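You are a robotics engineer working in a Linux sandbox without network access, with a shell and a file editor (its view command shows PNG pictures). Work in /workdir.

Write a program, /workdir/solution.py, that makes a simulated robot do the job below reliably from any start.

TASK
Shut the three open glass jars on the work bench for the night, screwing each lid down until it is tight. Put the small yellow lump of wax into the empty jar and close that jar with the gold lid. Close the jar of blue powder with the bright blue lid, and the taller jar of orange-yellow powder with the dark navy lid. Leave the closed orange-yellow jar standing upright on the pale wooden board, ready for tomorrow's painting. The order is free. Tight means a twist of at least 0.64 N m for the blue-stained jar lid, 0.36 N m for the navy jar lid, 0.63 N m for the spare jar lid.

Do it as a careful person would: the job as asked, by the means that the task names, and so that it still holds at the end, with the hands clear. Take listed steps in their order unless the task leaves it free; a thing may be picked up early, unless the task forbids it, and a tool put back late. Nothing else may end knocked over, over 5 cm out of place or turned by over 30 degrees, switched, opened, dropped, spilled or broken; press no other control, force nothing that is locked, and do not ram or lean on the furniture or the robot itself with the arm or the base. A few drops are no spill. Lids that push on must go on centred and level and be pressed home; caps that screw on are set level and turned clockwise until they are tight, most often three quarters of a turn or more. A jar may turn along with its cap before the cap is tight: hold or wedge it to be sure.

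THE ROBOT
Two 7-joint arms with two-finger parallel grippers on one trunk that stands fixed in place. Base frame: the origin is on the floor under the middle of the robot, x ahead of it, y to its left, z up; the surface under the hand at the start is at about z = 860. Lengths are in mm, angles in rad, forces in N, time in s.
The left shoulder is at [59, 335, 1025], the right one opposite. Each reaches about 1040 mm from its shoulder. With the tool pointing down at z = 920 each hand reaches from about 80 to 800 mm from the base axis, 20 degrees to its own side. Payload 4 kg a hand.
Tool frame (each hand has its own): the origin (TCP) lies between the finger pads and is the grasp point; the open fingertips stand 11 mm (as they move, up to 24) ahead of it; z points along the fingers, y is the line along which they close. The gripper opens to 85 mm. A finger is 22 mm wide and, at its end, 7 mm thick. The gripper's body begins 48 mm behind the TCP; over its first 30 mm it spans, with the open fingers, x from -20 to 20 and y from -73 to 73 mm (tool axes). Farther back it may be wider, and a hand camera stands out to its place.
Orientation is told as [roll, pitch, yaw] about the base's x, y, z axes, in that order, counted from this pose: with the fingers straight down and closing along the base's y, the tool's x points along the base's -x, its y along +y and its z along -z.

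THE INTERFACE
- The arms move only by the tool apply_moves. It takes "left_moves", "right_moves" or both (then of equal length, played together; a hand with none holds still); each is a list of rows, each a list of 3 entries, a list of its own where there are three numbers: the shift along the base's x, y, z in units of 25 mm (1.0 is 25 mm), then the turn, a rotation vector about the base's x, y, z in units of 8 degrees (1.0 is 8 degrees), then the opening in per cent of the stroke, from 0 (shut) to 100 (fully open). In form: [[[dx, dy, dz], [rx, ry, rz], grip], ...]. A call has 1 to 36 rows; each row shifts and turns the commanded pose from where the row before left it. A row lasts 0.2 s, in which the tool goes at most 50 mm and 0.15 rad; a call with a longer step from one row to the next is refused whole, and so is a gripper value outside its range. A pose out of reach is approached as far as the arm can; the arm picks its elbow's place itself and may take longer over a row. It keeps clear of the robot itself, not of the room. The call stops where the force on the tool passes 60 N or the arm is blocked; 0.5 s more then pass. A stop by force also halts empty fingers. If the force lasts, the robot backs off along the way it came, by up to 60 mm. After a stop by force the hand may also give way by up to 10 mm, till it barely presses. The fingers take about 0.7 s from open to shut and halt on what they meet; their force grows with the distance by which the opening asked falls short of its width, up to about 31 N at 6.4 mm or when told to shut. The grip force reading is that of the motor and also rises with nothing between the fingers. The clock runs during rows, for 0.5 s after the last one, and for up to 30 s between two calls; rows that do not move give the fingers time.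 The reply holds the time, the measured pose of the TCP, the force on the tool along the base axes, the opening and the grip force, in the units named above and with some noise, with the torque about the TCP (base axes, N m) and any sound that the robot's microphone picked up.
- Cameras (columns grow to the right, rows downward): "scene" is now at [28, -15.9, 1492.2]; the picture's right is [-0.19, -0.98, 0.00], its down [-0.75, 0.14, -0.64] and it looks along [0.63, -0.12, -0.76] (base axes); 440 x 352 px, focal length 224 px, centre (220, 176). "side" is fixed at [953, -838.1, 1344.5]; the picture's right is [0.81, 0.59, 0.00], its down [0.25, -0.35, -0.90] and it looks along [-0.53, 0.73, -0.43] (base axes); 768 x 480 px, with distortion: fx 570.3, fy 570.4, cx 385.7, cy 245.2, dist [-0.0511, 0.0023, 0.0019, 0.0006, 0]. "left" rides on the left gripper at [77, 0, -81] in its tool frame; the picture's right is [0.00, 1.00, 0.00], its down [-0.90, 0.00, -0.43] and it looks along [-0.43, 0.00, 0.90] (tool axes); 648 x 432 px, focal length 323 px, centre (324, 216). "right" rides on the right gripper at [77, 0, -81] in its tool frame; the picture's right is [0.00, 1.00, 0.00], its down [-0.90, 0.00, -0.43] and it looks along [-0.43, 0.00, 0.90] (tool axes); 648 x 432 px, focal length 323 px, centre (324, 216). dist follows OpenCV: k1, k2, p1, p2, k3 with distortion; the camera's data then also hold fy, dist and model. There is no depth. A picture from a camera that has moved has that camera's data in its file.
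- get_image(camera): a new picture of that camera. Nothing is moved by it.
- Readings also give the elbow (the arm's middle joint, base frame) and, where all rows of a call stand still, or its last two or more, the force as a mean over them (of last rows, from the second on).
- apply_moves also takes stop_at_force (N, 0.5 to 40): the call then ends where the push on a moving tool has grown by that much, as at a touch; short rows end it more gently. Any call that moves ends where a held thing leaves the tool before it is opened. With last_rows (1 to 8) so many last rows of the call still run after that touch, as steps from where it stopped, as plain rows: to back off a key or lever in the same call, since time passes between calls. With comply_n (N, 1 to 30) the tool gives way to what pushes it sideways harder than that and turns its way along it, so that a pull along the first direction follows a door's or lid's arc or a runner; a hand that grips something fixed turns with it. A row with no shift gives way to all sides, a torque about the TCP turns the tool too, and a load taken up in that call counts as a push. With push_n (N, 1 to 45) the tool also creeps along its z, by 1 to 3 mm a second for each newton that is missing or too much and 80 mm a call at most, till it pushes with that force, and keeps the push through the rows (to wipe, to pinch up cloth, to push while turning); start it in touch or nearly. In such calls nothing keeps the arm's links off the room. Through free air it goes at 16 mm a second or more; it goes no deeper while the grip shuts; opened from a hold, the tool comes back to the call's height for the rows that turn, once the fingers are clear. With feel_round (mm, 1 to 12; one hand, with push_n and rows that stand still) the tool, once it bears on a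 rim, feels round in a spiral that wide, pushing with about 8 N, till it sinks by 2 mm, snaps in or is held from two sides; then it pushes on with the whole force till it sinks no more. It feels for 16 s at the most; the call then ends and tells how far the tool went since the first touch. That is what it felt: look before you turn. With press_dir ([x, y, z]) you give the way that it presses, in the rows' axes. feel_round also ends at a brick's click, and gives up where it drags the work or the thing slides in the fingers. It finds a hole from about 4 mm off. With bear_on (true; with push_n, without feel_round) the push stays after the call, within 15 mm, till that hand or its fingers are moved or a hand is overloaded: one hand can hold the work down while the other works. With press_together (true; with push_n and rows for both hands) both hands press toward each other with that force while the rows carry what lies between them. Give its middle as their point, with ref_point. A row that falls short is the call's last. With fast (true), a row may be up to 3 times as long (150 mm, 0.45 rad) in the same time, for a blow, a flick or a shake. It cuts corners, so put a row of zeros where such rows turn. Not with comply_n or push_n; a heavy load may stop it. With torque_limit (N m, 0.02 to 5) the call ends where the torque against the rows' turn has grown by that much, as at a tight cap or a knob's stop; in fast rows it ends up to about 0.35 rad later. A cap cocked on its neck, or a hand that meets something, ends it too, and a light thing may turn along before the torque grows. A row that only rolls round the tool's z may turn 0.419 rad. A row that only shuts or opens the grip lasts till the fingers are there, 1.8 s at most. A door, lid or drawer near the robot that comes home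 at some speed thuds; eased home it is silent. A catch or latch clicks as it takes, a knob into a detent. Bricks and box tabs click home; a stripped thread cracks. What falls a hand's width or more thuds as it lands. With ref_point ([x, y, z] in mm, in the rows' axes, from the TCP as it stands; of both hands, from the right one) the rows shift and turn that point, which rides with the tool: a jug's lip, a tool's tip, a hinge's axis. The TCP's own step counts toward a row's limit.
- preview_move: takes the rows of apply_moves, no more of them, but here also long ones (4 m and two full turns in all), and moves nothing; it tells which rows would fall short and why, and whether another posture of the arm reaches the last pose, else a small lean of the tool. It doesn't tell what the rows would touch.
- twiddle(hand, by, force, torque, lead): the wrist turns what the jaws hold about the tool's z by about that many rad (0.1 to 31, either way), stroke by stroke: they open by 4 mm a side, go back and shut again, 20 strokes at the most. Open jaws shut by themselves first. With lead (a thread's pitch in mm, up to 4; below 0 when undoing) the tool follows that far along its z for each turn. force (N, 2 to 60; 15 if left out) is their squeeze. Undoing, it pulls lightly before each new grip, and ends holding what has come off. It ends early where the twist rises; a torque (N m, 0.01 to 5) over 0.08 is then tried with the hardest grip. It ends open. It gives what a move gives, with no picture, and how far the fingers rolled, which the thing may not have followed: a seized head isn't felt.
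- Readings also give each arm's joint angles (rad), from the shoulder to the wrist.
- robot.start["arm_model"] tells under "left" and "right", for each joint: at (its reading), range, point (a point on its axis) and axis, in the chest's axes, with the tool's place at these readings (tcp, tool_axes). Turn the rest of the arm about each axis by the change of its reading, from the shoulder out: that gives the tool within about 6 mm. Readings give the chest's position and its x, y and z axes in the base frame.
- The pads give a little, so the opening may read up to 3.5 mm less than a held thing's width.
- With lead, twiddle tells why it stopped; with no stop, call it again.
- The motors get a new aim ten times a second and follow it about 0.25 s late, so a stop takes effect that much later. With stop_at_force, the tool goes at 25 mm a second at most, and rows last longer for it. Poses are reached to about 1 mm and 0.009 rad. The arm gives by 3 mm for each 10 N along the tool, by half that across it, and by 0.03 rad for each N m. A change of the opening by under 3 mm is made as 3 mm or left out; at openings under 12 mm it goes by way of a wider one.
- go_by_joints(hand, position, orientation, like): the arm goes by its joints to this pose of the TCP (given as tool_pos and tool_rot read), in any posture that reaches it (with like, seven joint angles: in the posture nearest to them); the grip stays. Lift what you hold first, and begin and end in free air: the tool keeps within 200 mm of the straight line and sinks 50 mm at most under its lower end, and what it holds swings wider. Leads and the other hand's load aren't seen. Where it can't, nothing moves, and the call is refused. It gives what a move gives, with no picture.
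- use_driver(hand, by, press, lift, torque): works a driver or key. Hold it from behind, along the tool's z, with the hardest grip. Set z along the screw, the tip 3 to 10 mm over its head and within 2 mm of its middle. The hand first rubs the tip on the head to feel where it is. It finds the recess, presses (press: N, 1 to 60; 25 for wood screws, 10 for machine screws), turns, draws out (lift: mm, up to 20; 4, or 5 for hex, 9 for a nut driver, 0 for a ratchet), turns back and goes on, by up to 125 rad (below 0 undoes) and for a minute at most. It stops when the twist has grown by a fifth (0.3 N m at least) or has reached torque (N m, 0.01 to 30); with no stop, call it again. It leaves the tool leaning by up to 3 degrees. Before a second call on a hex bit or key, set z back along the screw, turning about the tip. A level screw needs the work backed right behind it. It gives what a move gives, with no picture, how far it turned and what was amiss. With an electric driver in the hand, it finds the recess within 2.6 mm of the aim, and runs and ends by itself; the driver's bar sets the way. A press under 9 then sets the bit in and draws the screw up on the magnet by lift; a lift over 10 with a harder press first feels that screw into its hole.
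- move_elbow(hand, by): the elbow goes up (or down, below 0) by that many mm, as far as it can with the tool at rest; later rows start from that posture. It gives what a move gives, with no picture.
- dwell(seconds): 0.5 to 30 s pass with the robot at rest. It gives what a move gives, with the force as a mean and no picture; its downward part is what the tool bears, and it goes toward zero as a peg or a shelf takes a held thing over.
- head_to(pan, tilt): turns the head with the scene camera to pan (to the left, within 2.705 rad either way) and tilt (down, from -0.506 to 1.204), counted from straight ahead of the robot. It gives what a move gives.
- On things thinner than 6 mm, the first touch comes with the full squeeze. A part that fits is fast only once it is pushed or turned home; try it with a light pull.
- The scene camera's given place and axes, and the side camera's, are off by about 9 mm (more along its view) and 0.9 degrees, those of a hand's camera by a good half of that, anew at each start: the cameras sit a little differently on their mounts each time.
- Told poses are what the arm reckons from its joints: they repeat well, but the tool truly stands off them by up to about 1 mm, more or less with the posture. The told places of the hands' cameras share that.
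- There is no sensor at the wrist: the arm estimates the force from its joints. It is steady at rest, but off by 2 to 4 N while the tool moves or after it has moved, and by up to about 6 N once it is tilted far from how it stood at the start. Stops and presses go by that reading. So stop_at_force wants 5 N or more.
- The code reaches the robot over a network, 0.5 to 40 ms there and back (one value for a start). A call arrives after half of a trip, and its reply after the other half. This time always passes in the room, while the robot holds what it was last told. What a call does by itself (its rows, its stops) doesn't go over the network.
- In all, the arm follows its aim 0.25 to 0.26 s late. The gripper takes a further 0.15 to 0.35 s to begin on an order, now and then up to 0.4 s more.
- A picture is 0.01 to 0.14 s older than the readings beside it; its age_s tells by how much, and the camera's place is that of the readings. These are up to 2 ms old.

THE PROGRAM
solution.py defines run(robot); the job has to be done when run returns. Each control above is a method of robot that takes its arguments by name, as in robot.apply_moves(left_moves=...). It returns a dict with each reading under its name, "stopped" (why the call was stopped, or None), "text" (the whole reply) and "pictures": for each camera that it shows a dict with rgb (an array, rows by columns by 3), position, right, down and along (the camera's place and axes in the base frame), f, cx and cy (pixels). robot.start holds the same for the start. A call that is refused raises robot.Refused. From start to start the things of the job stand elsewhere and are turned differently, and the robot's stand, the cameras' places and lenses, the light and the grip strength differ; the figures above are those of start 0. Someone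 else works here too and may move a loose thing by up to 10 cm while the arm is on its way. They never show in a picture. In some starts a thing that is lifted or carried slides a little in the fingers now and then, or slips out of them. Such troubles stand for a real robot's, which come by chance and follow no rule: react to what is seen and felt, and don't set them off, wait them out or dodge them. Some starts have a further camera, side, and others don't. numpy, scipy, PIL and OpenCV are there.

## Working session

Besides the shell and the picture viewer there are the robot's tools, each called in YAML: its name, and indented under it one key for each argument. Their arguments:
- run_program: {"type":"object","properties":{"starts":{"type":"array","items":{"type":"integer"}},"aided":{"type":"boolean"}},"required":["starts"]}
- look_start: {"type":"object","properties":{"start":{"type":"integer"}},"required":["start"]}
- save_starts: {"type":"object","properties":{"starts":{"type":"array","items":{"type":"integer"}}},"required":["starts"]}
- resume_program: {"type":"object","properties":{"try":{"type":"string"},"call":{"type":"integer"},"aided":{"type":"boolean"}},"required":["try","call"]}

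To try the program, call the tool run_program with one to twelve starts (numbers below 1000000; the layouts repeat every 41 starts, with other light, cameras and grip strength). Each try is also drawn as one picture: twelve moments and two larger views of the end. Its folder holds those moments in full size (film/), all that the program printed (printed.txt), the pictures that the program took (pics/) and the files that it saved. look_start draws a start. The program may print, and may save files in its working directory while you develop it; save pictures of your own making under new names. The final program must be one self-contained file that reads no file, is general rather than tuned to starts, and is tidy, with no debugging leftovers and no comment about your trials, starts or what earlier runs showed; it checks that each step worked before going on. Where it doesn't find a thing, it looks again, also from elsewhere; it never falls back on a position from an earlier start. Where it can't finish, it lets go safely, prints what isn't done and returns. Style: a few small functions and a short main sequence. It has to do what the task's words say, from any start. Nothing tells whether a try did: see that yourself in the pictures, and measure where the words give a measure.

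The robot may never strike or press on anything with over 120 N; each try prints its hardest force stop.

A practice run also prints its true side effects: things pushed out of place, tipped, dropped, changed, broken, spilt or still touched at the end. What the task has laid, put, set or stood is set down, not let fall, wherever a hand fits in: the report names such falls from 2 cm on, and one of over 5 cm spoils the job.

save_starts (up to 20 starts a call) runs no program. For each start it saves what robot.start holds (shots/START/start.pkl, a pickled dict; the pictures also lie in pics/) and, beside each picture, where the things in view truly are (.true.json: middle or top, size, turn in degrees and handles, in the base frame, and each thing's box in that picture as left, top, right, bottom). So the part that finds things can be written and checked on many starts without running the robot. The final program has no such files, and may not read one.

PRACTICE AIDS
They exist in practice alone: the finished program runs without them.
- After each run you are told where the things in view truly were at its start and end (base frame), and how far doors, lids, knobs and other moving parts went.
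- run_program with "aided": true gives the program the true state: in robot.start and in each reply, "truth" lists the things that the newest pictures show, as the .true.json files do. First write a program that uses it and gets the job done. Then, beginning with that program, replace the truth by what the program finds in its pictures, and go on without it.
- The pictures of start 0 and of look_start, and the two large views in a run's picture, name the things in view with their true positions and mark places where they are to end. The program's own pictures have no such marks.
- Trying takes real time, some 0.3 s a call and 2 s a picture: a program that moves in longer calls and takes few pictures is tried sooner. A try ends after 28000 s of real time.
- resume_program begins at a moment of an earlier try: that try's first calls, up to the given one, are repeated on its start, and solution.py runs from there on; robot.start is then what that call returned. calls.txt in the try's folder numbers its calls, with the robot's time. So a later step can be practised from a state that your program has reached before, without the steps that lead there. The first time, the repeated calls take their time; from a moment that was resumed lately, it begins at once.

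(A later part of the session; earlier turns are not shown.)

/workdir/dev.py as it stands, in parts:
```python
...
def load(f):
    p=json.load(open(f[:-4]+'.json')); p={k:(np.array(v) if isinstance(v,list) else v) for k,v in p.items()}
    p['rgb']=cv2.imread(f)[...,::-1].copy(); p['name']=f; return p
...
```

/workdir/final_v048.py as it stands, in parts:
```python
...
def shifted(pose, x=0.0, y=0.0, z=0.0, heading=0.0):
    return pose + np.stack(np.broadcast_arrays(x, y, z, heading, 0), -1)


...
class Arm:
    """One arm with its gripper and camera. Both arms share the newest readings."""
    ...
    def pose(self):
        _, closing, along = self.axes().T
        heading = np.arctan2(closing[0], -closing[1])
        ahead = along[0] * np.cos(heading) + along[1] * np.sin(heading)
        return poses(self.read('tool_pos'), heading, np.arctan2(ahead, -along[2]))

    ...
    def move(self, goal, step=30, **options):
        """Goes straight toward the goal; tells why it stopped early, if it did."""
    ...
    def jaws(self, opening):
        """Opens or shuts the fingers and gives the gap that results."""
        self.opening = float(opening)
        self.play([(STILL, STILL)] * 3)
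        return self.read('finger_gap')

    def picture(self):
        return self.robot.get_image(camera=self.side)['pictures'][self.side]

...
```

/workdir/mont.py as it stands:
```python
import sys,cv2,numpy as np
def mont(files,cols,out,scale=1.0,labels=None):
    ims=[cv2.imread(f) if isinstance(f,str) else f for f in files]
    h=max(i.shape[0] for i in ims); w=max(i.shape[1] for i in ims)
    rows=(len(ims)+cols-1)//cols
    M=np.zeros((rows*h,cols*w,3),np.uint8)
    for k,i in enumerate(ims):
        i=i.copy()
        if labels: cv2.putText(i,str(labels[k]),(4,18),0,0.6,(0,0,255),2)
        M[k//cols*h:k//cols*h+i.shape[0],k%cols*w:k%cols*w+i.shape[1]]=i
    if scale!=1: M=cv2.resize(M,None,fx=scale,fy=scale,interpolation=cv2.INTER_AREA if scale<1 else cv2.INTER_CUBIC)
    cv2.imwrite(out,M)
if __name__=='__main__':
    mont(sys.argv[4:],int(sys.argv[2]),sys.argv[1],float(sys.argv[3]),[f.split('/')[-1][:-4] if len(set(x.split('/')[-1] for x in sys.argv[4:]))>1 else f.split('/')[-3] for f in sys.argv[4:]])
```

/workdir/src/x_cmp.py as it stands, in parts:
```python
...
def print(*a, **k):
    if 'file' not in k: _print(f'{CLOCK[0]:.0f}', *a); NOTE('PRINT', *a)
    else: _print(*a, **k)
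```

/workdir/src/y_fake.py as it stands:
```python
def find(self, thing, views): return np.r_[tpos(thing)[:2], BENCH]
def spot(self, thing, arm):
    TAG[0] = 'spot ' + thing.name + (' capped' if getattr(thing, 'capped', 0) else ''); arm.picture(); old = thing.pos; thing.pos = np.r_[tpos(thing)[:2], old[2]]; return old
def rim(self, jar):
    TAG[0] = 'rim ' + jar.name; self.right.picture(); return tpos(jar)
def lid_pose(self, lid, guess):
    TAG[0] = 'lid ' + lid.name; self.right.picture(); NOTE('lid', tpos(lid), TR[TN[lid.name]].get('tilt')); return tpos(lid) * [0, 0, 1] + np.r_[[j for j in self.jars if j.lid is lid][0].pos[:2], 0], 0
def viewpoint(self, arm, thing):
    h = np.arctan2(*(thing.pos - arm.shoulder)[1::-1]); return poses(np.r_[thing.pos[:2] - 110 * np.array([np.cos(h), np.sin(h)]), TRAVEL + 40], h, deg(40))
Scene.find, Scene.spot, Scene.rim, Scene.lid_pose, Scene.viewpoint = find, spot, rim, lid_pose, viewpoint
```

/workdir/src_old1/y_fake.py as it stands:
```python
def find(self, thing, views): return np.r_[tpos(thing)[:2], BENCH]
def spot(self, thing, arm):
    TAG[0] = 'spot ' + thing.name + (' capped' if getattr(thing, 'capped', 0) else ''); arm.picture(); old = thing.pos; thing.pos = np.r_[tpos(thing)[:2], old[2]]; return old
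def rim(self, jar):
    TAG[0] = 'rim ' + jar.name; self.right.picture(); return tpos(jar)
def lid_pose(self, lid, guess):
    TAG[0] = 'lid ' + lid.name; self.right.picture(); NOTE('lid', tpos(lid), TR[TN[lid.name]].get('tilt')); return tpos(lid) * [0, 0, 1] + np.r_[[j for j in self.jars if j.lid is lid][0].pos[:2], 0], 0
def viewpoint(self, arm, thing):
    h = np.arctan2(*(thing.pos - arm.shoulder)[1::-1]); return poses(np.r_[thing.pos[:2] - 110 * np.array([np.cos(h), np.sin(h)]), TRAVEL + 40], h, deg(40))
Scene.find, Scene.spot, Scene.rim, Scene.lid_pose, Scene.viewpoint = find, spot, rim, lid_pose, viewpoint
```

View /workdir/v/b.png

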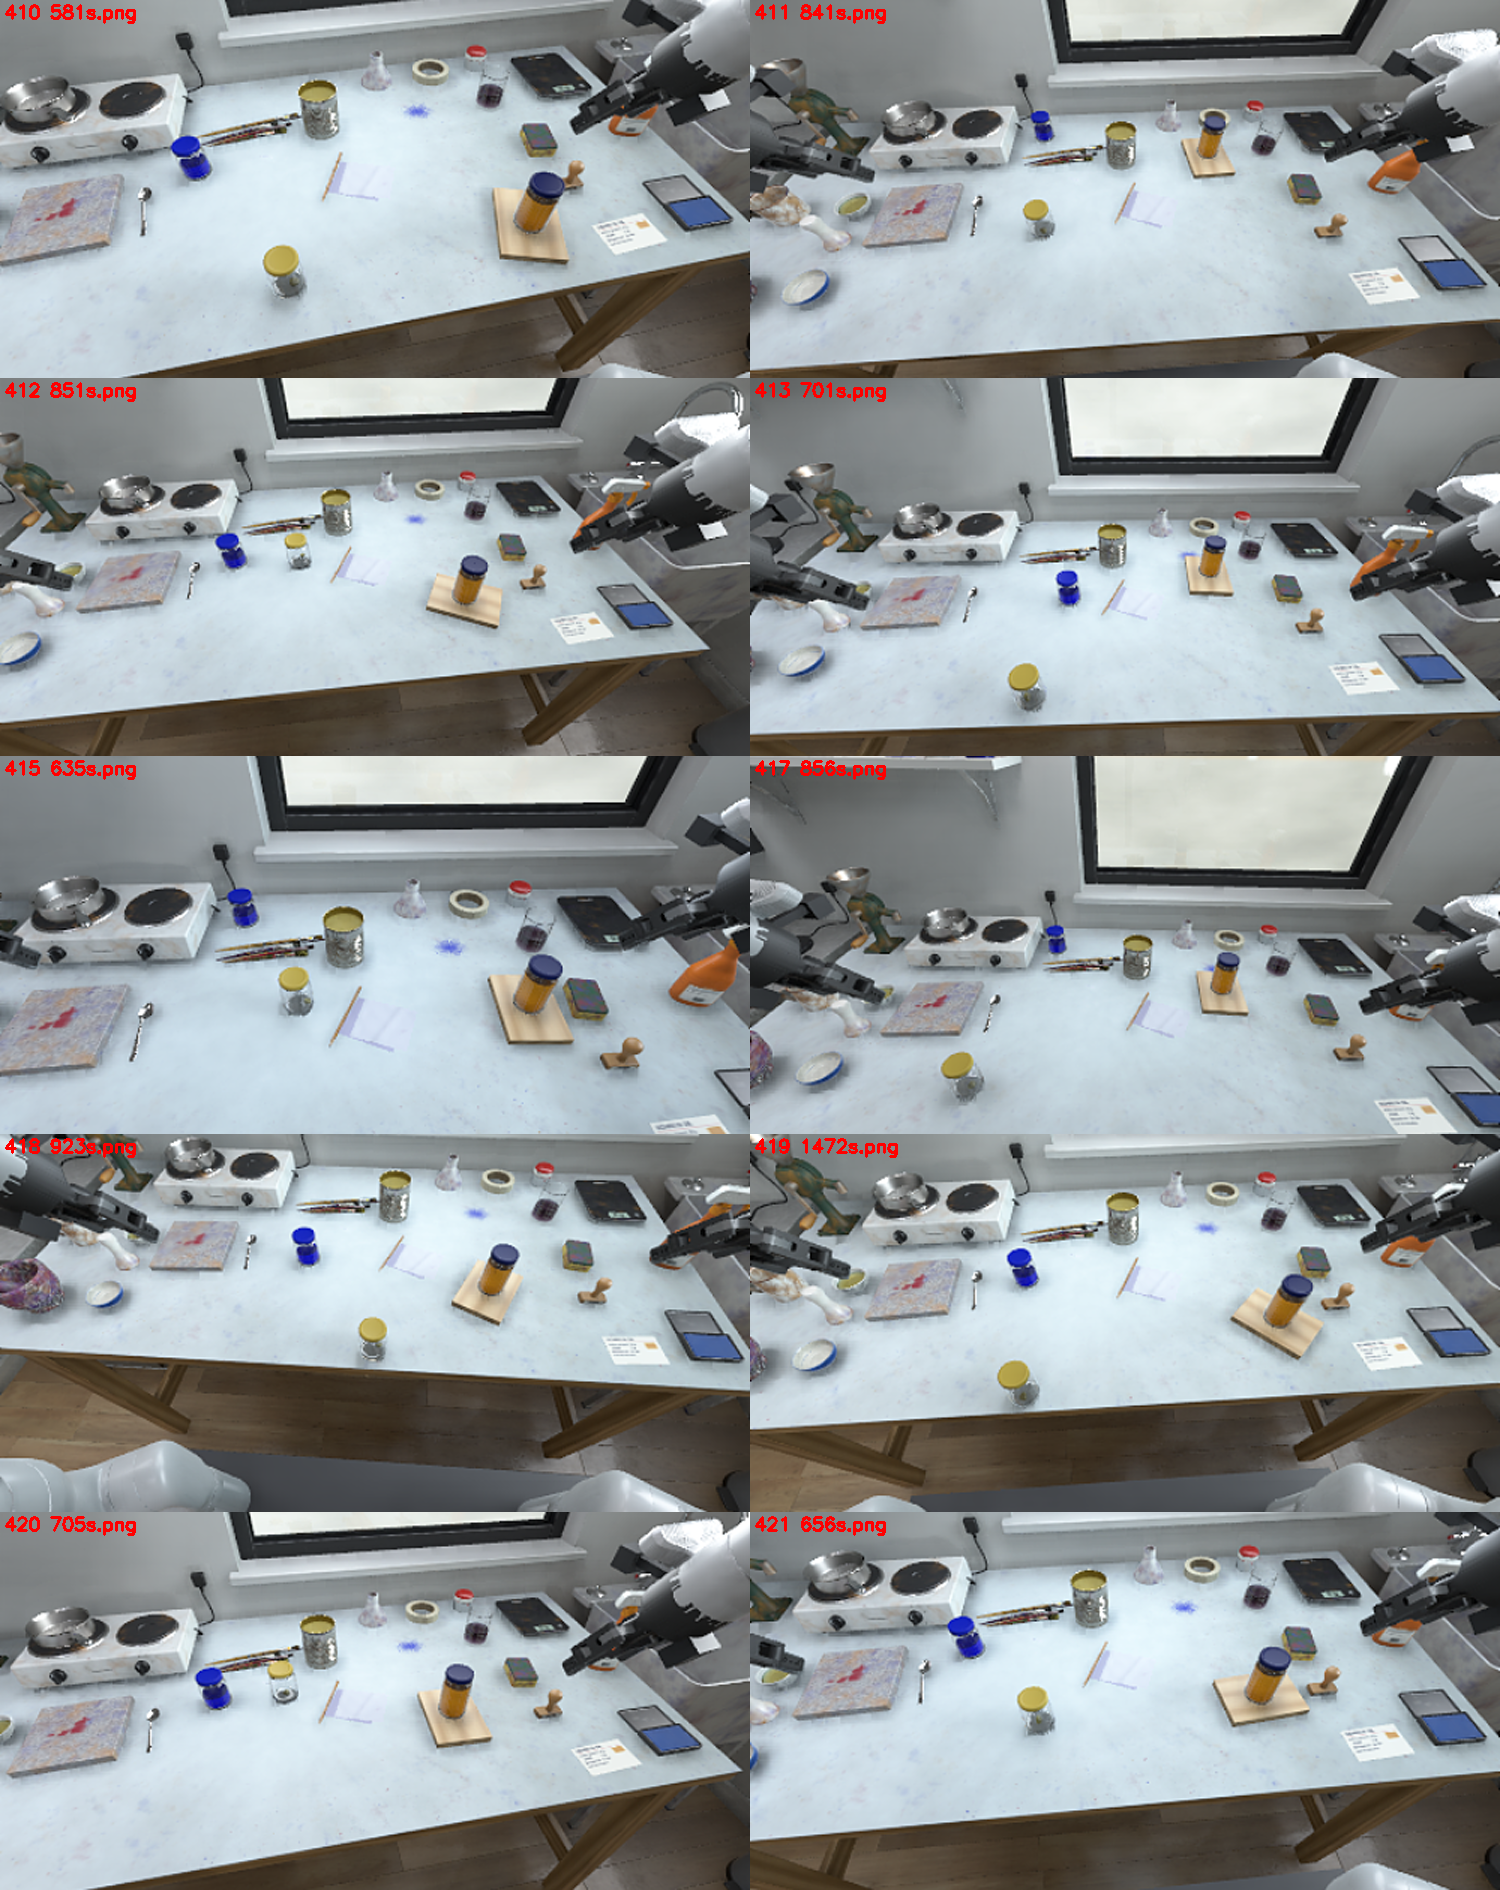

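```bash
cd /workdir && awk '$2>255 && $2<335' runs/050_start411/calls.txt | cut -c1-200; python - <<'E'
import glob,os,cv2,json,numpy as np
from mont import mont
run='runs/050_start411'
F=sorted(f for f in glob.glob(run+'/pics/*.png') if not os.path.basename(f).startswith('000_'))
C=[l.split() for l in open(run+'/calls.txt')]
G=[c for c in C if c[3]=='get_image']
ims=[];lab=[]
for f,c in zip(F,G):
    if 250<float(c[1])<345:
        ims.append(cv2.imread(f)); lab.append(f'{c[0]} {c[1]} {os.path.basename(f)}')
        j=json.load(open(f[:-4]+'.json')); print(c[0],c[1],f,np.round(j['position']))
mont(ims,4,'v/a.png',0.7,lab)
E
```

```text
111 255.4 s apply_moves
112 255.5 s get_image
113 257.2 s apply_moves
114 257.2 s get_image
115 258.2 s apply_moves
116 258.2 s get_image
117 259.2 s apply_moves
118 259.3 s get_image
119 260.2 s apply_moves
120 260.3 s get_image
121 261.3 s apply_moves
122 261.3 s get_image
123 262.3 s apply_moves
124 262.3 s get_image
125 263.3 s apply_moves
126 263.3 s get_image
127 264.3 s apply_moves
128 264.3 s get_image
129 265.3 s apply_moves
130 265.3 s get_image
131 266.3 s apply_moves
132 266.4 s get_image
133 267.4 s apply_moves
134 267.4 s get_image
135 269.1 s apply_moves
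136 269.1 s get_image
137 270.3 s apply_moves
138 270.3 s get_image
139 271.2 s apply_moves
140 271.2 s get_image
141 274.0 s apply_moves
142 275.7 s apply_moves
143 277.6 s apply_moves
144 278.5 s apply_moves
145 278.6 s get_image
146 282.6 s go_by_joints
147 282.6 s get_image
148 282.8 s get_image
149 287.1 s go_by_joints
150 291.3 s go_by_joints
151 291.3 s get_image
152 292.7 s apply_moves
153 292.8 s get_image
154 294.8 s apply_moves
155 298.3 s apply_moves
156 299.9 s apply_moves
157 300.7 s apply_moves
158 302.2 s apply_moves
159 303.9 s apply_moves
160 305.0 s apply_moves
161 307.8 s apply_moves
162 308.9 s apply_moves
163 309.9 s apply_moves
164 311.5 s apply_moves
165 312.8 s apply_moves
166 314.1 s apply_moves
167 316.2 s apply_moves
168 320.4 s go_by_joints
169 322.6 s go_by_joints
170 322.7 s get_image
171 325.6 s go_by_joints
172 325.6 s get_image
173 332.3 s go_by_joints
174 332.3 s get_image
112 255.5 runs/050_start411/pics/135_right.png [ 636.  125. 1079.]
114 257.2 runs/050_start411/pics/137_right.png [ 624.   98. 1087.]
116 258.2 runs/050_start411/pics/140_right.png [ 612.   69. 1098.]
118 259.3 runs/050_start411/pics/142_right.png [ 626.   37. 1097.]
120 260.3 runs/050_start411/pics/144_right.png [ 641.    0. 1098.]
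122 261.3 runs/050_start411/pics/146_right.png [ 656.  -33. 1096.]
124 262.3 runs/050_start411/pics/148_right.png [ 668.  -67. 1098.]
126 263.3 runs/050_start411/pics/150_right.png [ 685. -102. 1098.]
128 264.3 runs/050_start411/pics/152_right.png [ 698. -135. 1097.]
130 265.3 runs/050_start411/pics/154_right.png [ 713. -170. 1098.]
132 266.4 runs/050_start411/pics/156_right.png [ 728. -204. 1097.]
134 267.4 runs/050_start411/pics/158_right.png [ 743. -238. 1097.]
136 269.1 runs/050_start411/pics/160_right.png [ 757. -271. 1098.]
138 270.3 runs/050_start411/pics/162_right.png [ 771. -307. 1098.]
140 271.2 runs/050_start411/pics/164_right.png [ 772. -305. 1092.]
145 278.6 runs/050_start411/pics/170_right.png [ 757. -324. 1178.]
147 282.6 runs/050_start411/pics/172_right.png [ 760. -324. 1233.]
148 282.8 runs/050_start411/pics/173_right.png [ 760. -324. 1233.]
151 291.3 runs/050_start411/pics/177_left.png [ 222.  -11. 1151.]
153 292.8 runs/050_start411/pics/179_left.png [ 222.   -9. 1041.]
170 322.7 runs/050_start411/pics/197_left.png [ 400.  405. 1308.]
172 325.6 runs/050_start411/pics/200_left.png [ 529.  378. 1282.]
174 332.3 runs/050_start411/pics/202_left.png [ 648.  320. 1260.]
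176 339.9 runs/050_start411/pics/204_left.png [ 748.  121. 1252.]
178 343.3 runs/050_start411/pics/207_left.png [ 579.   88. 1272.]
```

View /workdir/v/a.png

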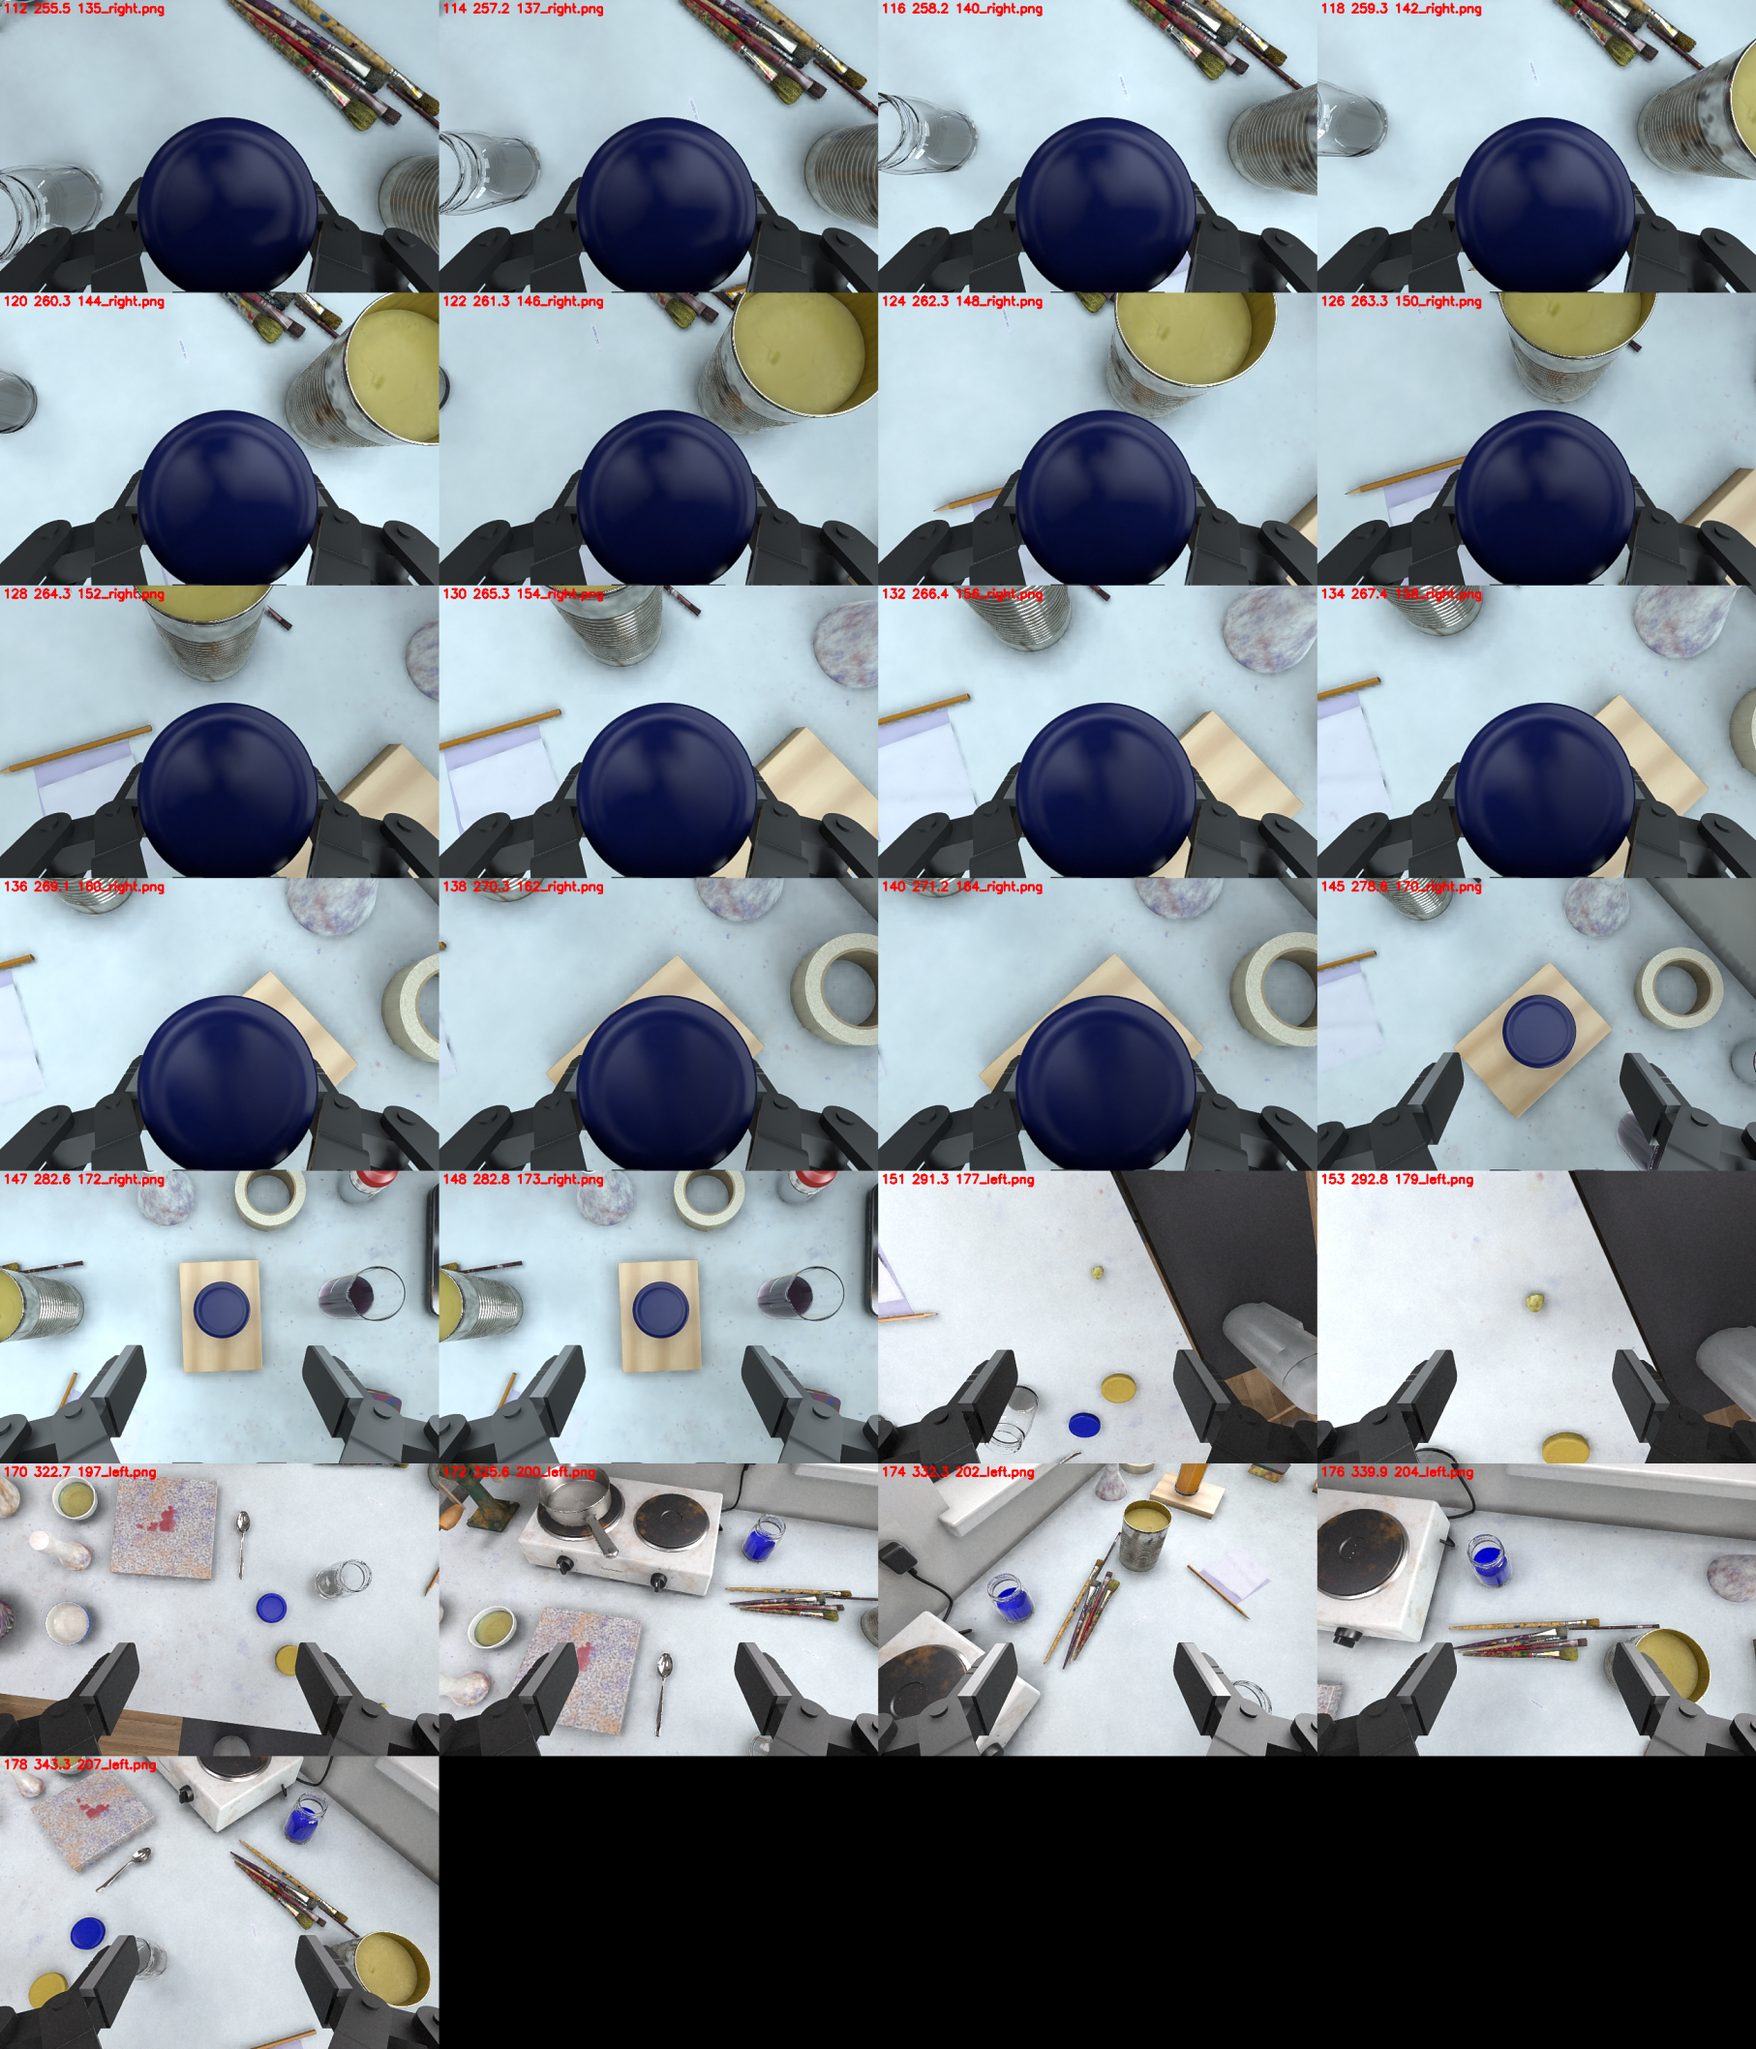

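```bash
cd /workdir && cat t_peek.py; cat mk.sh; ls src; cat > solution.py <<'E'
def run(robot):
    print(robot.start['text'])
E
head -3 runs/050_start411/calls.txt; sed -n 152,168p runs/050_start411/calls.txt
```

```text
import numpy as np
def run(robot):
    s=robot.start
    for k in s:
        if k.startswith(('left','right')) and 'joint' not in k and 'elbow' not in k: print(k,s[k])
    print(s.get('stopped'), s.get('text','')[-300:])
    for cam in ('left','right','scene'):
        r=robot.get_image(camera=cam)
        for t in r.get('truth',[]):
            if any(w in t['name'] for w in ('ochre','birch','blue')): print(cam,t['name'],t['centre'],t.get('yaw'),t.get('tilt'))
#!/bin/bash
cd /workdir/src
case $1 in
 fake) cat a_head.py b_arm.py c_see.py d_plan.py e_job.py z_truth.py y_fake.py > ../solution.py;;
 log) cat a_head.py b_arm.py c_see.py d_plan.py e_job.py z_truth.py x_cmp.py > ../solution.py;;
 final) cat a_head.py b_arm.py c_see.py d_plan.py e_job.py > ../solution.py;;
esac
python -m py_compile ../solution.py && wc -l ../solution.py
a_head.py
b_arm.py
c_see.py
d_plan.py
e_job.py
x_cmp.py
y_fake.py
z_truth.py
1 5.9 s go_by_joints
2 12.8 s go_by_joints
3 12.8 s get_image
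152 292.7 s apply_moves
153 292.8 s get_image
154 294.8 s apply_moves
155 298.3 s apply_moves
156 299.9 s apply_moves
157 300.7 s apply_moves
158 302.2 s apply_moves
159 303.9 s apply_moves
160 305.0 s apply_moves
161 307.8 s apply_moves
162 308.9 s apply_moves
163 309.9 s apply_moves
164 311.5 s apply_moves
165 312.8 s apply_moves
166 314.1 s apply_moves
167 316.2 s apply_moves
168 320.4 s go_by_joints
```

resume_program:
  try: "050_start411"
  call: 161

```text
start 411: the program ran to its end; ended at 308 s after 0 calls; force stops 1, the hardest at 60 N; side effects: wax lump is still touched; picture: runs/051_start411/film.png
truly, at the start (base frame, mm): wax lump middle [260.0, 54.0, 865.0], turned 26.0 degrees; spare jar middle [558.0, 211.0, 903.0], turned 28.0 degrees; blue pigment jar middle [905.0, 222.0, 903.0], turned 136.0 degrees; ochre pigment jar middle [539.0, 94.0, 918.0], turned -55.0 degrees; birch painting panel middle [749.0, -323.0, 869.0], turned 3.0 degrees; spare jar lid middle [330.0, 250.0, 865.0], turned -90.0 degrees; blue-stained jar lid middle [430.0, 300.0, 865.0], turned -90.0 degrees; navy jar lid middle [390.0, 0.0, 865.0], turned -90.0 degrees; white tissue middle [547.0, -124.0, 861.0], its own corners [[518.0, -50.0, 861.0], [477.0, -162.0, 860.0], [575.0, -198.0, 860.0], [616.0, -86.0, 862.0]], 100% lying open; lilac tissue middle [549.0, -103.0, 860.0], its own corners [[527.0, -26.0, 860.0], [476.0, -135.0, 860.0], [571.0, -179.0, 860.0], [622.0, -71.0, 860.0]], 100% lying open; pigment spoon middle [550.0, 375.0, 867.0], turned 5.0 degrees; pencil middle [571.0, -42.0, 863.0], turned 157.0 degrees; typed paper slip middle [680.0, 110.0, 860.0], its own corners [[684.0, 126.0, 860.0], [671.0, 95.0, 860.0],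 [676.0, 93.0, 860.0], [689.0, 124.0, 860.0]], 100% lying open
truly, at the end (base frame, mm): wax lump middle [262.0, 53.0, 866.0], turned 40.0 degrees; spare jar middle [495.0, 185.0, 903.0], turned 24.0 degrees; blue pigment jar middle [905.0, 222.0, 903.0], turned 136.0 degrees; ochre pigment jar middle [757.0, -324.0, 936.0], turned -55.0 degrees; birch painting panel middle [749.0, -323.0, 869.0], turned 3.0 degrees; spare jar lid middle [330.0, 250.0, 865.0], turned -90.0 degrees; blue-stained jar lid middle [430.0, 300.0, 865.0], turned -90.0 degrees; lilac tissue middle [549.0, -103.0, 860.0], its own corners [[527.0, -26.0, 860.0], [476.0, -135.0, 860.0], [571.0, -179.0, 860.0], [622.0, -71.0, 860.0]], 100% lying open; pencil middle [571.0, -42.0, 863.0], turned 157.0 degrees; white tissue middle [547.0, -124.0, 861.0], its own corners [[518.0, -50.0, 861.0], [477.0, -162.0, 860.0], [575.0, -198.0, 860.0], [616.0, -86.0, 862.0]], 100% lying open; batch stamp middle [430.0, -570.0, 899.0], turned -90.0 degrees; recipe card middle [280.0, -630.0, 860.0], its own corners [[238.0, -569.0, 860.0], [246.0, -696.0, 860.0], [322.0, -691.0, 860.0], [313.0, -564.0, 860.0]], 100% lying open; sponge middle [580.0, -570.0, 876.0]; typed paper slip middle [680.0, 110.0, 860.0], its own corners [[684.0, 126.0, 860.0], [671.0, 95.0, 860.0], [676.0, 93.0, 860.0], [689.0, 124.0, 860.0]], 100% lying open; navy jar lid middle [757.0, -324.0, 991.0], turned -174.0 degrees; pigment spoon middle [550.0, 375.0, 867.0], turned 5.0 degrees
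truly, parts that move: right hot plate heat dial turns from 210 (shut) to 0 (open) degrees: 210 at the start, 210 to 210 on the way, 210 at the end; left hot plate heat dial turns from 210 (shut) to 0 (open) degrees: 210 at the start, 210 to 210 on the way, 210 at the end; timer dial turns from 0 (shut) to 355 (open) degrees: 0 at the start, 0 to 0 on the way, 0 at the end
time: 307.8
left_tool_pos: [260.6, 54.2, 891.5]
left_tool_rot: [-0.007, 0.0, 1.047]
left_wrist_force: [-1.3, -1.8, 5.9]
left_torque: [0.3, 0.04, -0.12]
left_finger_gap: 11.2
left_grip_force: 28.5
left_joint angles: [0.911, 0.293, -0.037, 2.082, 0.021, 0.759, 1.133]
left_elbow: [139.1, 237.0, 1427.8]
right_tool_pos: [370.3, -399.6, 1200.1]
right_tool_rot: [0.002, 0.489, -2.965]
right_wrist_force: [-1.7, -0.6, -1.0]
right_torque: [0.12, -0.42, 0.12]
right_finger_gap: 85.1
right_grip_force: 0.1
right_joint angles: [-0.475, -0.288, 0.031, 1.716, -0.3, 1.332, 0.696]
right_elbow: [-48.8, -280.0, 1428.0]
left joints allow a turn about the tool's z of: [3.316, -4.887]
chest position: [-0.0, -0.1, 1024.7]
chest axes: [[1.0, 0.0, 0.0001], [0.0, 1.0, 0.0], [-0.0001, 0.0, 1.0]]
head pan, tilt: [-0.047, 0.894]
stops so far: 1, the hardest at 60 N
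stopped in row 2 (left hand): the force on the tool passed its limit at 60 N (the readings are from after the stop); the commanded pose is now the measured one
```

```bash
cd /workdir && cp final_v048.py solution.py && cat >> solution.py <<'E'


def run(robot):
    arm = Arm(robot, 'left', dict(robot.start)); arm.opening = 28.0
    def show(tag):
        r = arm.readings
        print(tag, r['time'], r['left_tool_pos'], r['left_tool_rot'], 'F', r['left_wrist_force'], 'gap', r['left_finger_gap'], r['left_grip_force'], r.get('stopped'))
    show('start')
    pick = arm.pose()
    arm.move(shifted(pick, z=-12), step=1.5, stop_at_force=5); show('touch')
    arm.move(shifted(arm.pose(), z=0.8)); show('back'); arm.picture()
    arm.jaws(19); show('19')
    arm.jaws(13); show('13')
    arm.jaws(0); show('0'); arm.picture()
    arm.move(shifted(arm.pose(), z=25), step=22); show('lift'); arm.picture()
E
```

```text
(no output)
```

resume_program:
  try: "050_start411"
  call: 155

```text
start 411: the program ran to its end; ended at 307 s after 9 calls; force stops 0; side effects: wax lump is still touched; picture: runs/052_start411/film.png
truly, at the start (base frame, mm): wax lump middle [260.0, 54.0, 865.0], turned 26.0 degrees; spare jar middle [558.0, 211.0, 903.0], turned 28.0 degrees; blue pigment jar middle [905.0, 222.0, 903.0], turned 136.0 degrees; ochre pigment jar middle [539.0, 94.0, 918.0], turned -55.0 degrees; birch painting panel middle [749.0, -323.0, 869.0], turned 3.0 degrees; spare jar lid middle [330.0, 250.0, 865.0], turned -90.0 degrees; blue-stained jar lid middle [430.0, 300.0, 865.0], turned -90.0 degrees; navy jar lid middle [390.0, 0.0, 865.0], turned -90.0 degrees; white tissue middle [547.0, -124.0, 861.0], its own corners [[518.0, -50.0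, 861.0], [477.0, -162.0, 860.0], [575.0, -198.0, 860.0], [616.0, -86.0, 862.0]], 100% lying open; lilac tissue middle [549.0, -103.0, 860.0], its own corners [[527.0, -26.0, 860.0], [476.0, -135.0, 860.0], [571.0, -179.0, 860.0], [622.0, -71.0, 860.0]], 100% lying open; pigment spoon middle [550.0, 375.0, 867.0], turned 5.0 degrees; pencil middle [571.0, -42.0, 863.0], turned 157.0 degrees; typed paper slip middle [680.0, 110.0, 860.0], its own corners [[684.0, 126.0, 860.0], [671.0, 95.0, 860.0], [676.0, 93.0, 860.0], [689.0, 124.0, 860.0]], 100% lying open
truly, at the end (base frame, mm): wax lump middle [261.0, 54.0, 889.0], turned 37.0 degrees; spare jar middle [495.0, 185.0, 903.0], turned 24.0 degrees; blue pigment jar middle [905.0, 222.0, 903.0], turned 136.0 degrees; ochre pigment jar middle [757.0, -324.0, 936.0], turned -55.0 degrees; birch painting panel middle [749.0, -323.0, 869.0], turned 3.0 degrees; spare jar lid middle [330.0, 250.0, 865.0], turned -90.0 degrees; blue-stained jar lid middle [430.0, 300.0, 865.0], turned -90.0 degrees; lilac tissue middle [549.0, -103.0, 860.0], its own corners [[527.0, -26.0, 860.0], [476.0, -135.0, 860.0], [571.0, -179.0, 860.0], [622.0, -71.0, 860.0]], 100% lying open; pencil middle [571.0, -42.0, 863.0], turned 157.0 degrees; white tissue middle [547.0, -124.0, 861.0], its own corners [[518.0, -50.0, 861.0], [477.0, -162.0, 860.0], [575.0, -198.0, 860.0], [616.0, -86.0, 862.0]], 100% lying open; batch stamp middle [430.0, -570.0, 899.0], turned -90.0 degrees; recipe card middle [280.0, -630.0, 860.0], its own corners [[238.0, -569.0, 860.0], [246.0, -696.0, 860.0], [322.0, -691.0, 860.0], [313.0, -564.0, 860.0]], 100% lying open; sponge middle [580.0, -570.0, 876.0]; typed paper slip middle [680.0, 110.0, 860.0],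 its own corners [[684.0, 126.0, 860.0], [671.0, 95.0, 860.0], [676.0, 93.0, 860.0], [689.0, 124.0, 860.0]], 100% lying open; navy jar lid middle [757.0, -324.0, 991.0], turned -174.0 degrees; pigment spoon middle [550.0, 375.0, 867.0], turned 5.0 degrees
truly, parts that move: right hot plate heat dial turns from 210 (shut) to 0 (open) degrees: 210 at the start, 210 to 210 on the way, 210 at the end; left hot plate heat dial turns from 210 (shut) to 0 (open) degrees: 210 at the start, 210 to 210 on the way, 210 at the end; timer dial turns from 0 (shut) to 355 (open) degrees: 0 at the start, 0 to 0 on the way, 0 at the end
start 298.3 [260.5, 55.4, 888.5] [0.004, 0.002, 1.051] F [0.4, 0.1, 2.6] gap 27.5 0.0 None
touch 300.3 [260.2, 55.6, 883.7] [-0.003, -0.002, 1.051] F [0.7, -1.1, 2.9] gap 27.5 0.5 stopped in row 7 (left hand): the force on the tool changed by as much as was asked; the commanded pose now lies on the row's line, as far along as the tool got
back 301.0 [260.1, 55.6, 884.6] [-0.005, -0.002, 1.051] F [0.2, -1.3, 2.2] gap 27.5 0.1 None
19 302.6 [260.2, 55.6, 884.6] [0.002, 0.002, 1.051] F [0.2, -2.4, 1.6] gap 18.9 0.0 None
13 304.3 [260.4, 55.2, 885.5] [0.001, -0.002, 1.049] F [-0.9, -2.0, 4.0] gap 14.7 15.1 None
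0 305.9 [260.5, 55.0, 885.8] [0.0, 0.0, 1.049] F [-0.8, -2.0, 4.2] gap 14.7 28.5 None
lift 306.8 [260.4, 55.3, 909.6] [0.001, 0.0, 1.049] F [1.2, -0.8, -0.8] gap 14.4 28.9 None
```

```bash
cd /workdir && cp final_v048.py solution.py && cmp solution.py runs/050_start411/solution.py && echo restored && cat > win.py <<'E'
import glob,os,cv2,json,sys,numpy as np
from mont import mont
run,t0,t1,out=sys.argv[1],float(sys.argv[2]),float(sys.argv[3]),sys.argv[4]
F=sorted((f for f in glob.glob(run+'/pics/*.png') if not os.path.basename(f).startswith('000_')),key=lambda f:int(os.path.basename(f).split('_')[0]))
C=[l.split() for l in open(run+'/calls.txt')]
G=[c for c in C if c[3]=='get_image']
ims=[];lab=[]
for f,c in zip(F,G):
    if t0<float(c[1])<t1:
        ims.append(cv2.imread(f)); lab.append(f'{c[0]} {c[1]} {os.path.basename(f)}')
        j=json.load(open(f[:-4]+'.json')); print(c[0],c[1],f,np.round(j['position']))
mont(ims,5,out,0.55,lab)
E
python win.py runs/050_start417 680 760 v/a.png; python win.py runs/050_start419 170 300 v/b.png
```

```text
restored
392 685.5 runs/050_start417/pics/434_left.png [ 648.  321. 1260.]
394 693.4 runs/050_start417/pics/436_left.png [ 747.  123. 1252.]
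396 697.2 runs/050_start417/pics/438_left.png [ 579.   89. 1273.]
398 707.8 runs/050_start417/pics/441_left.png [ 429.  125. 1282.]
400 716.2 runs/050_start417/pics/443_left.png [ 356.  132. 1278.]
402 720.1 runs/050_start417/pics/445_left.png [ 402.  254. 1209.]
405 734.4 runs/050_start417/pics/448_right.png [ 396. -387. 1308.]
407 737.2 runs/050_start417/pics/450_right.png [ 528. -385. 1281.]
409 741.9 runs/050_start417/pics/452_right.png [ 661. -323. 1258.]
411 747.5 runs/050_start417/pics/455_right.png [ 746. -117. 1251.]
413 753.5 runs/050_start417/pics/457_right.png [ 577.  -89. 1271.]
70 177.8 runs/050_start419/pics/088_left.png [ 491.   75. 1152.]
72 179.5 runs/050_start419/pics/090_left.png [ 491.   74. 1032.]
80 193.7 runs/050_start419/pics/099_right.png [ 658.   65. 1032.]
82 194.9 runs/050_start419/pics/101_right.png [ 658.   65. 1032.]
84 196.1 runs/050_start419/pics/103_right.png [ 658.   65. 1032.]
87 199.3 runs/050_start419/pics/107_right.png [ 658.   65. 1032.]
105 215.0 runs/050_start419/pics/126_right.png [ 658.   66. 1032.]
108 217.1 runs/050_start419/pics/129_right.png [ 658.   66. 1032.]
110 218.2 runs/050_start419/pics/131_right.png [ 658.   66. 1032.]
113 221.3 runs/050_start419/pics/134_right.png [ 658.   66. 1032.]
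123 229.5 runs/050_start419/pics/145_right.png [ 659.   66. 1032.]
126 231.6 runs/050_start419/pics/148_right.png [ 658.   65. 1032.]
128 232.8 runs/050_start419/pics/150_right.png [ 658.   65. 1032.]
131 236.4 runs/050_start419/pics/154_right.png [ 658.   65. 1032.]
152 254.6 runs/050_start419/pics/176_right.png [ 660.   65. 1032.]
169 291.1 runs/050_start419/pics/195_left.png [ 400.  402. 1309.]
171 293.9 runs/050_start419/pics/197_left.png [ 528.  375. 1282.]
```

View /workdir/v/a.png

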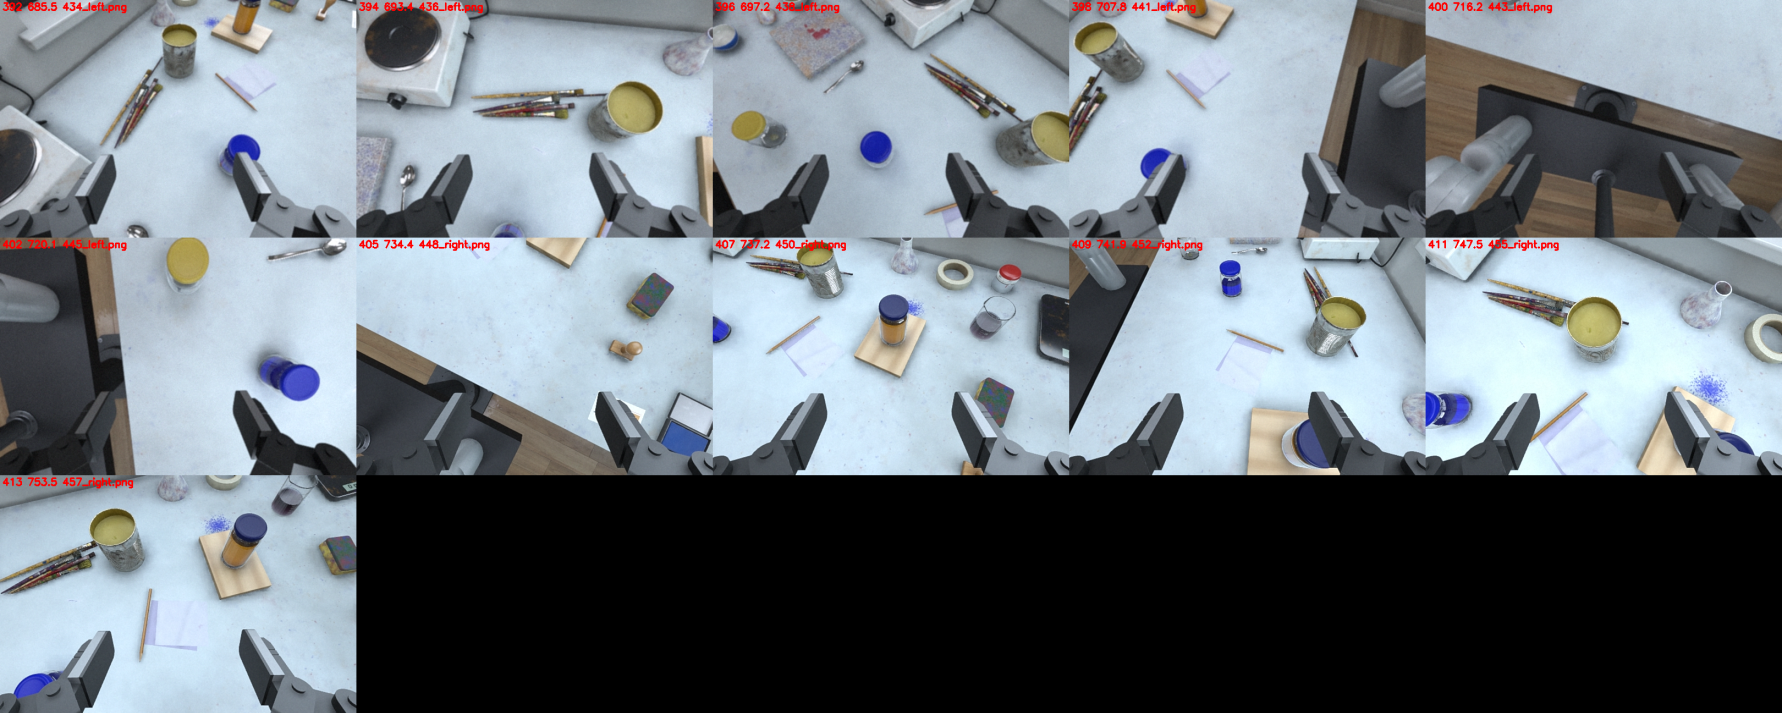

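View /workdir/v/b.png

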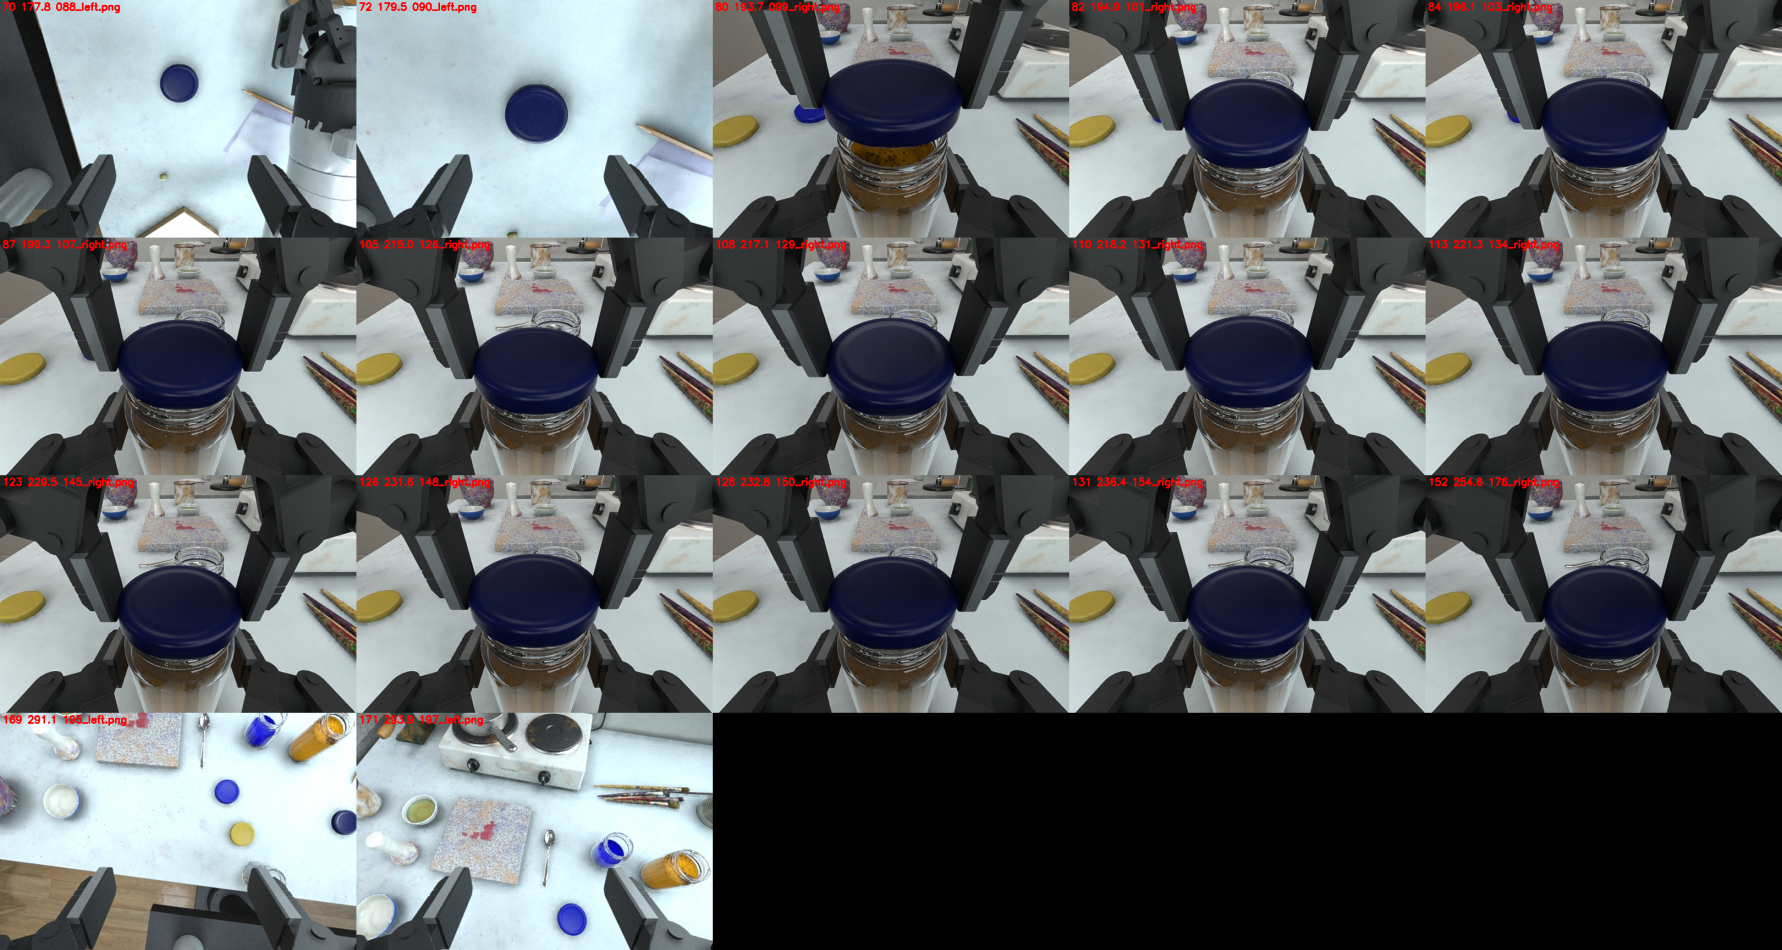

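```bash
cd /workdir && awk '$2>645 && $2<682' runs/050_start417/calls.txt; python win.py runs/050_start417 645 682 v/a.png
```

```text
377 646.2 s apply_moves
378 646.4 s get_image
379 650.5 s apply_moves
380 652.2 s apply_moves
381 655.9 s apply_moves
382 657.2 s apply_moves
383 658.9 s apply_moves
384 661.0 s apply_moves
385 663.2 s apply_moves
386 671.5 s go_by_joints
387 674.5 s go_by_joints
388 674.8 s get_image
389 678.1 s go_by_joints
390 678.3 s get_image
378 646.4 runs/050_start417/pics/419_left.png [ 549.  134. 1091.]
388 674.8 runs/050_start417/pics/430_left.png [ 400.  406. 1308.]
390 678.3 runs/050_start417/pics/432_left.png [ 528.  379. 1282.]
```

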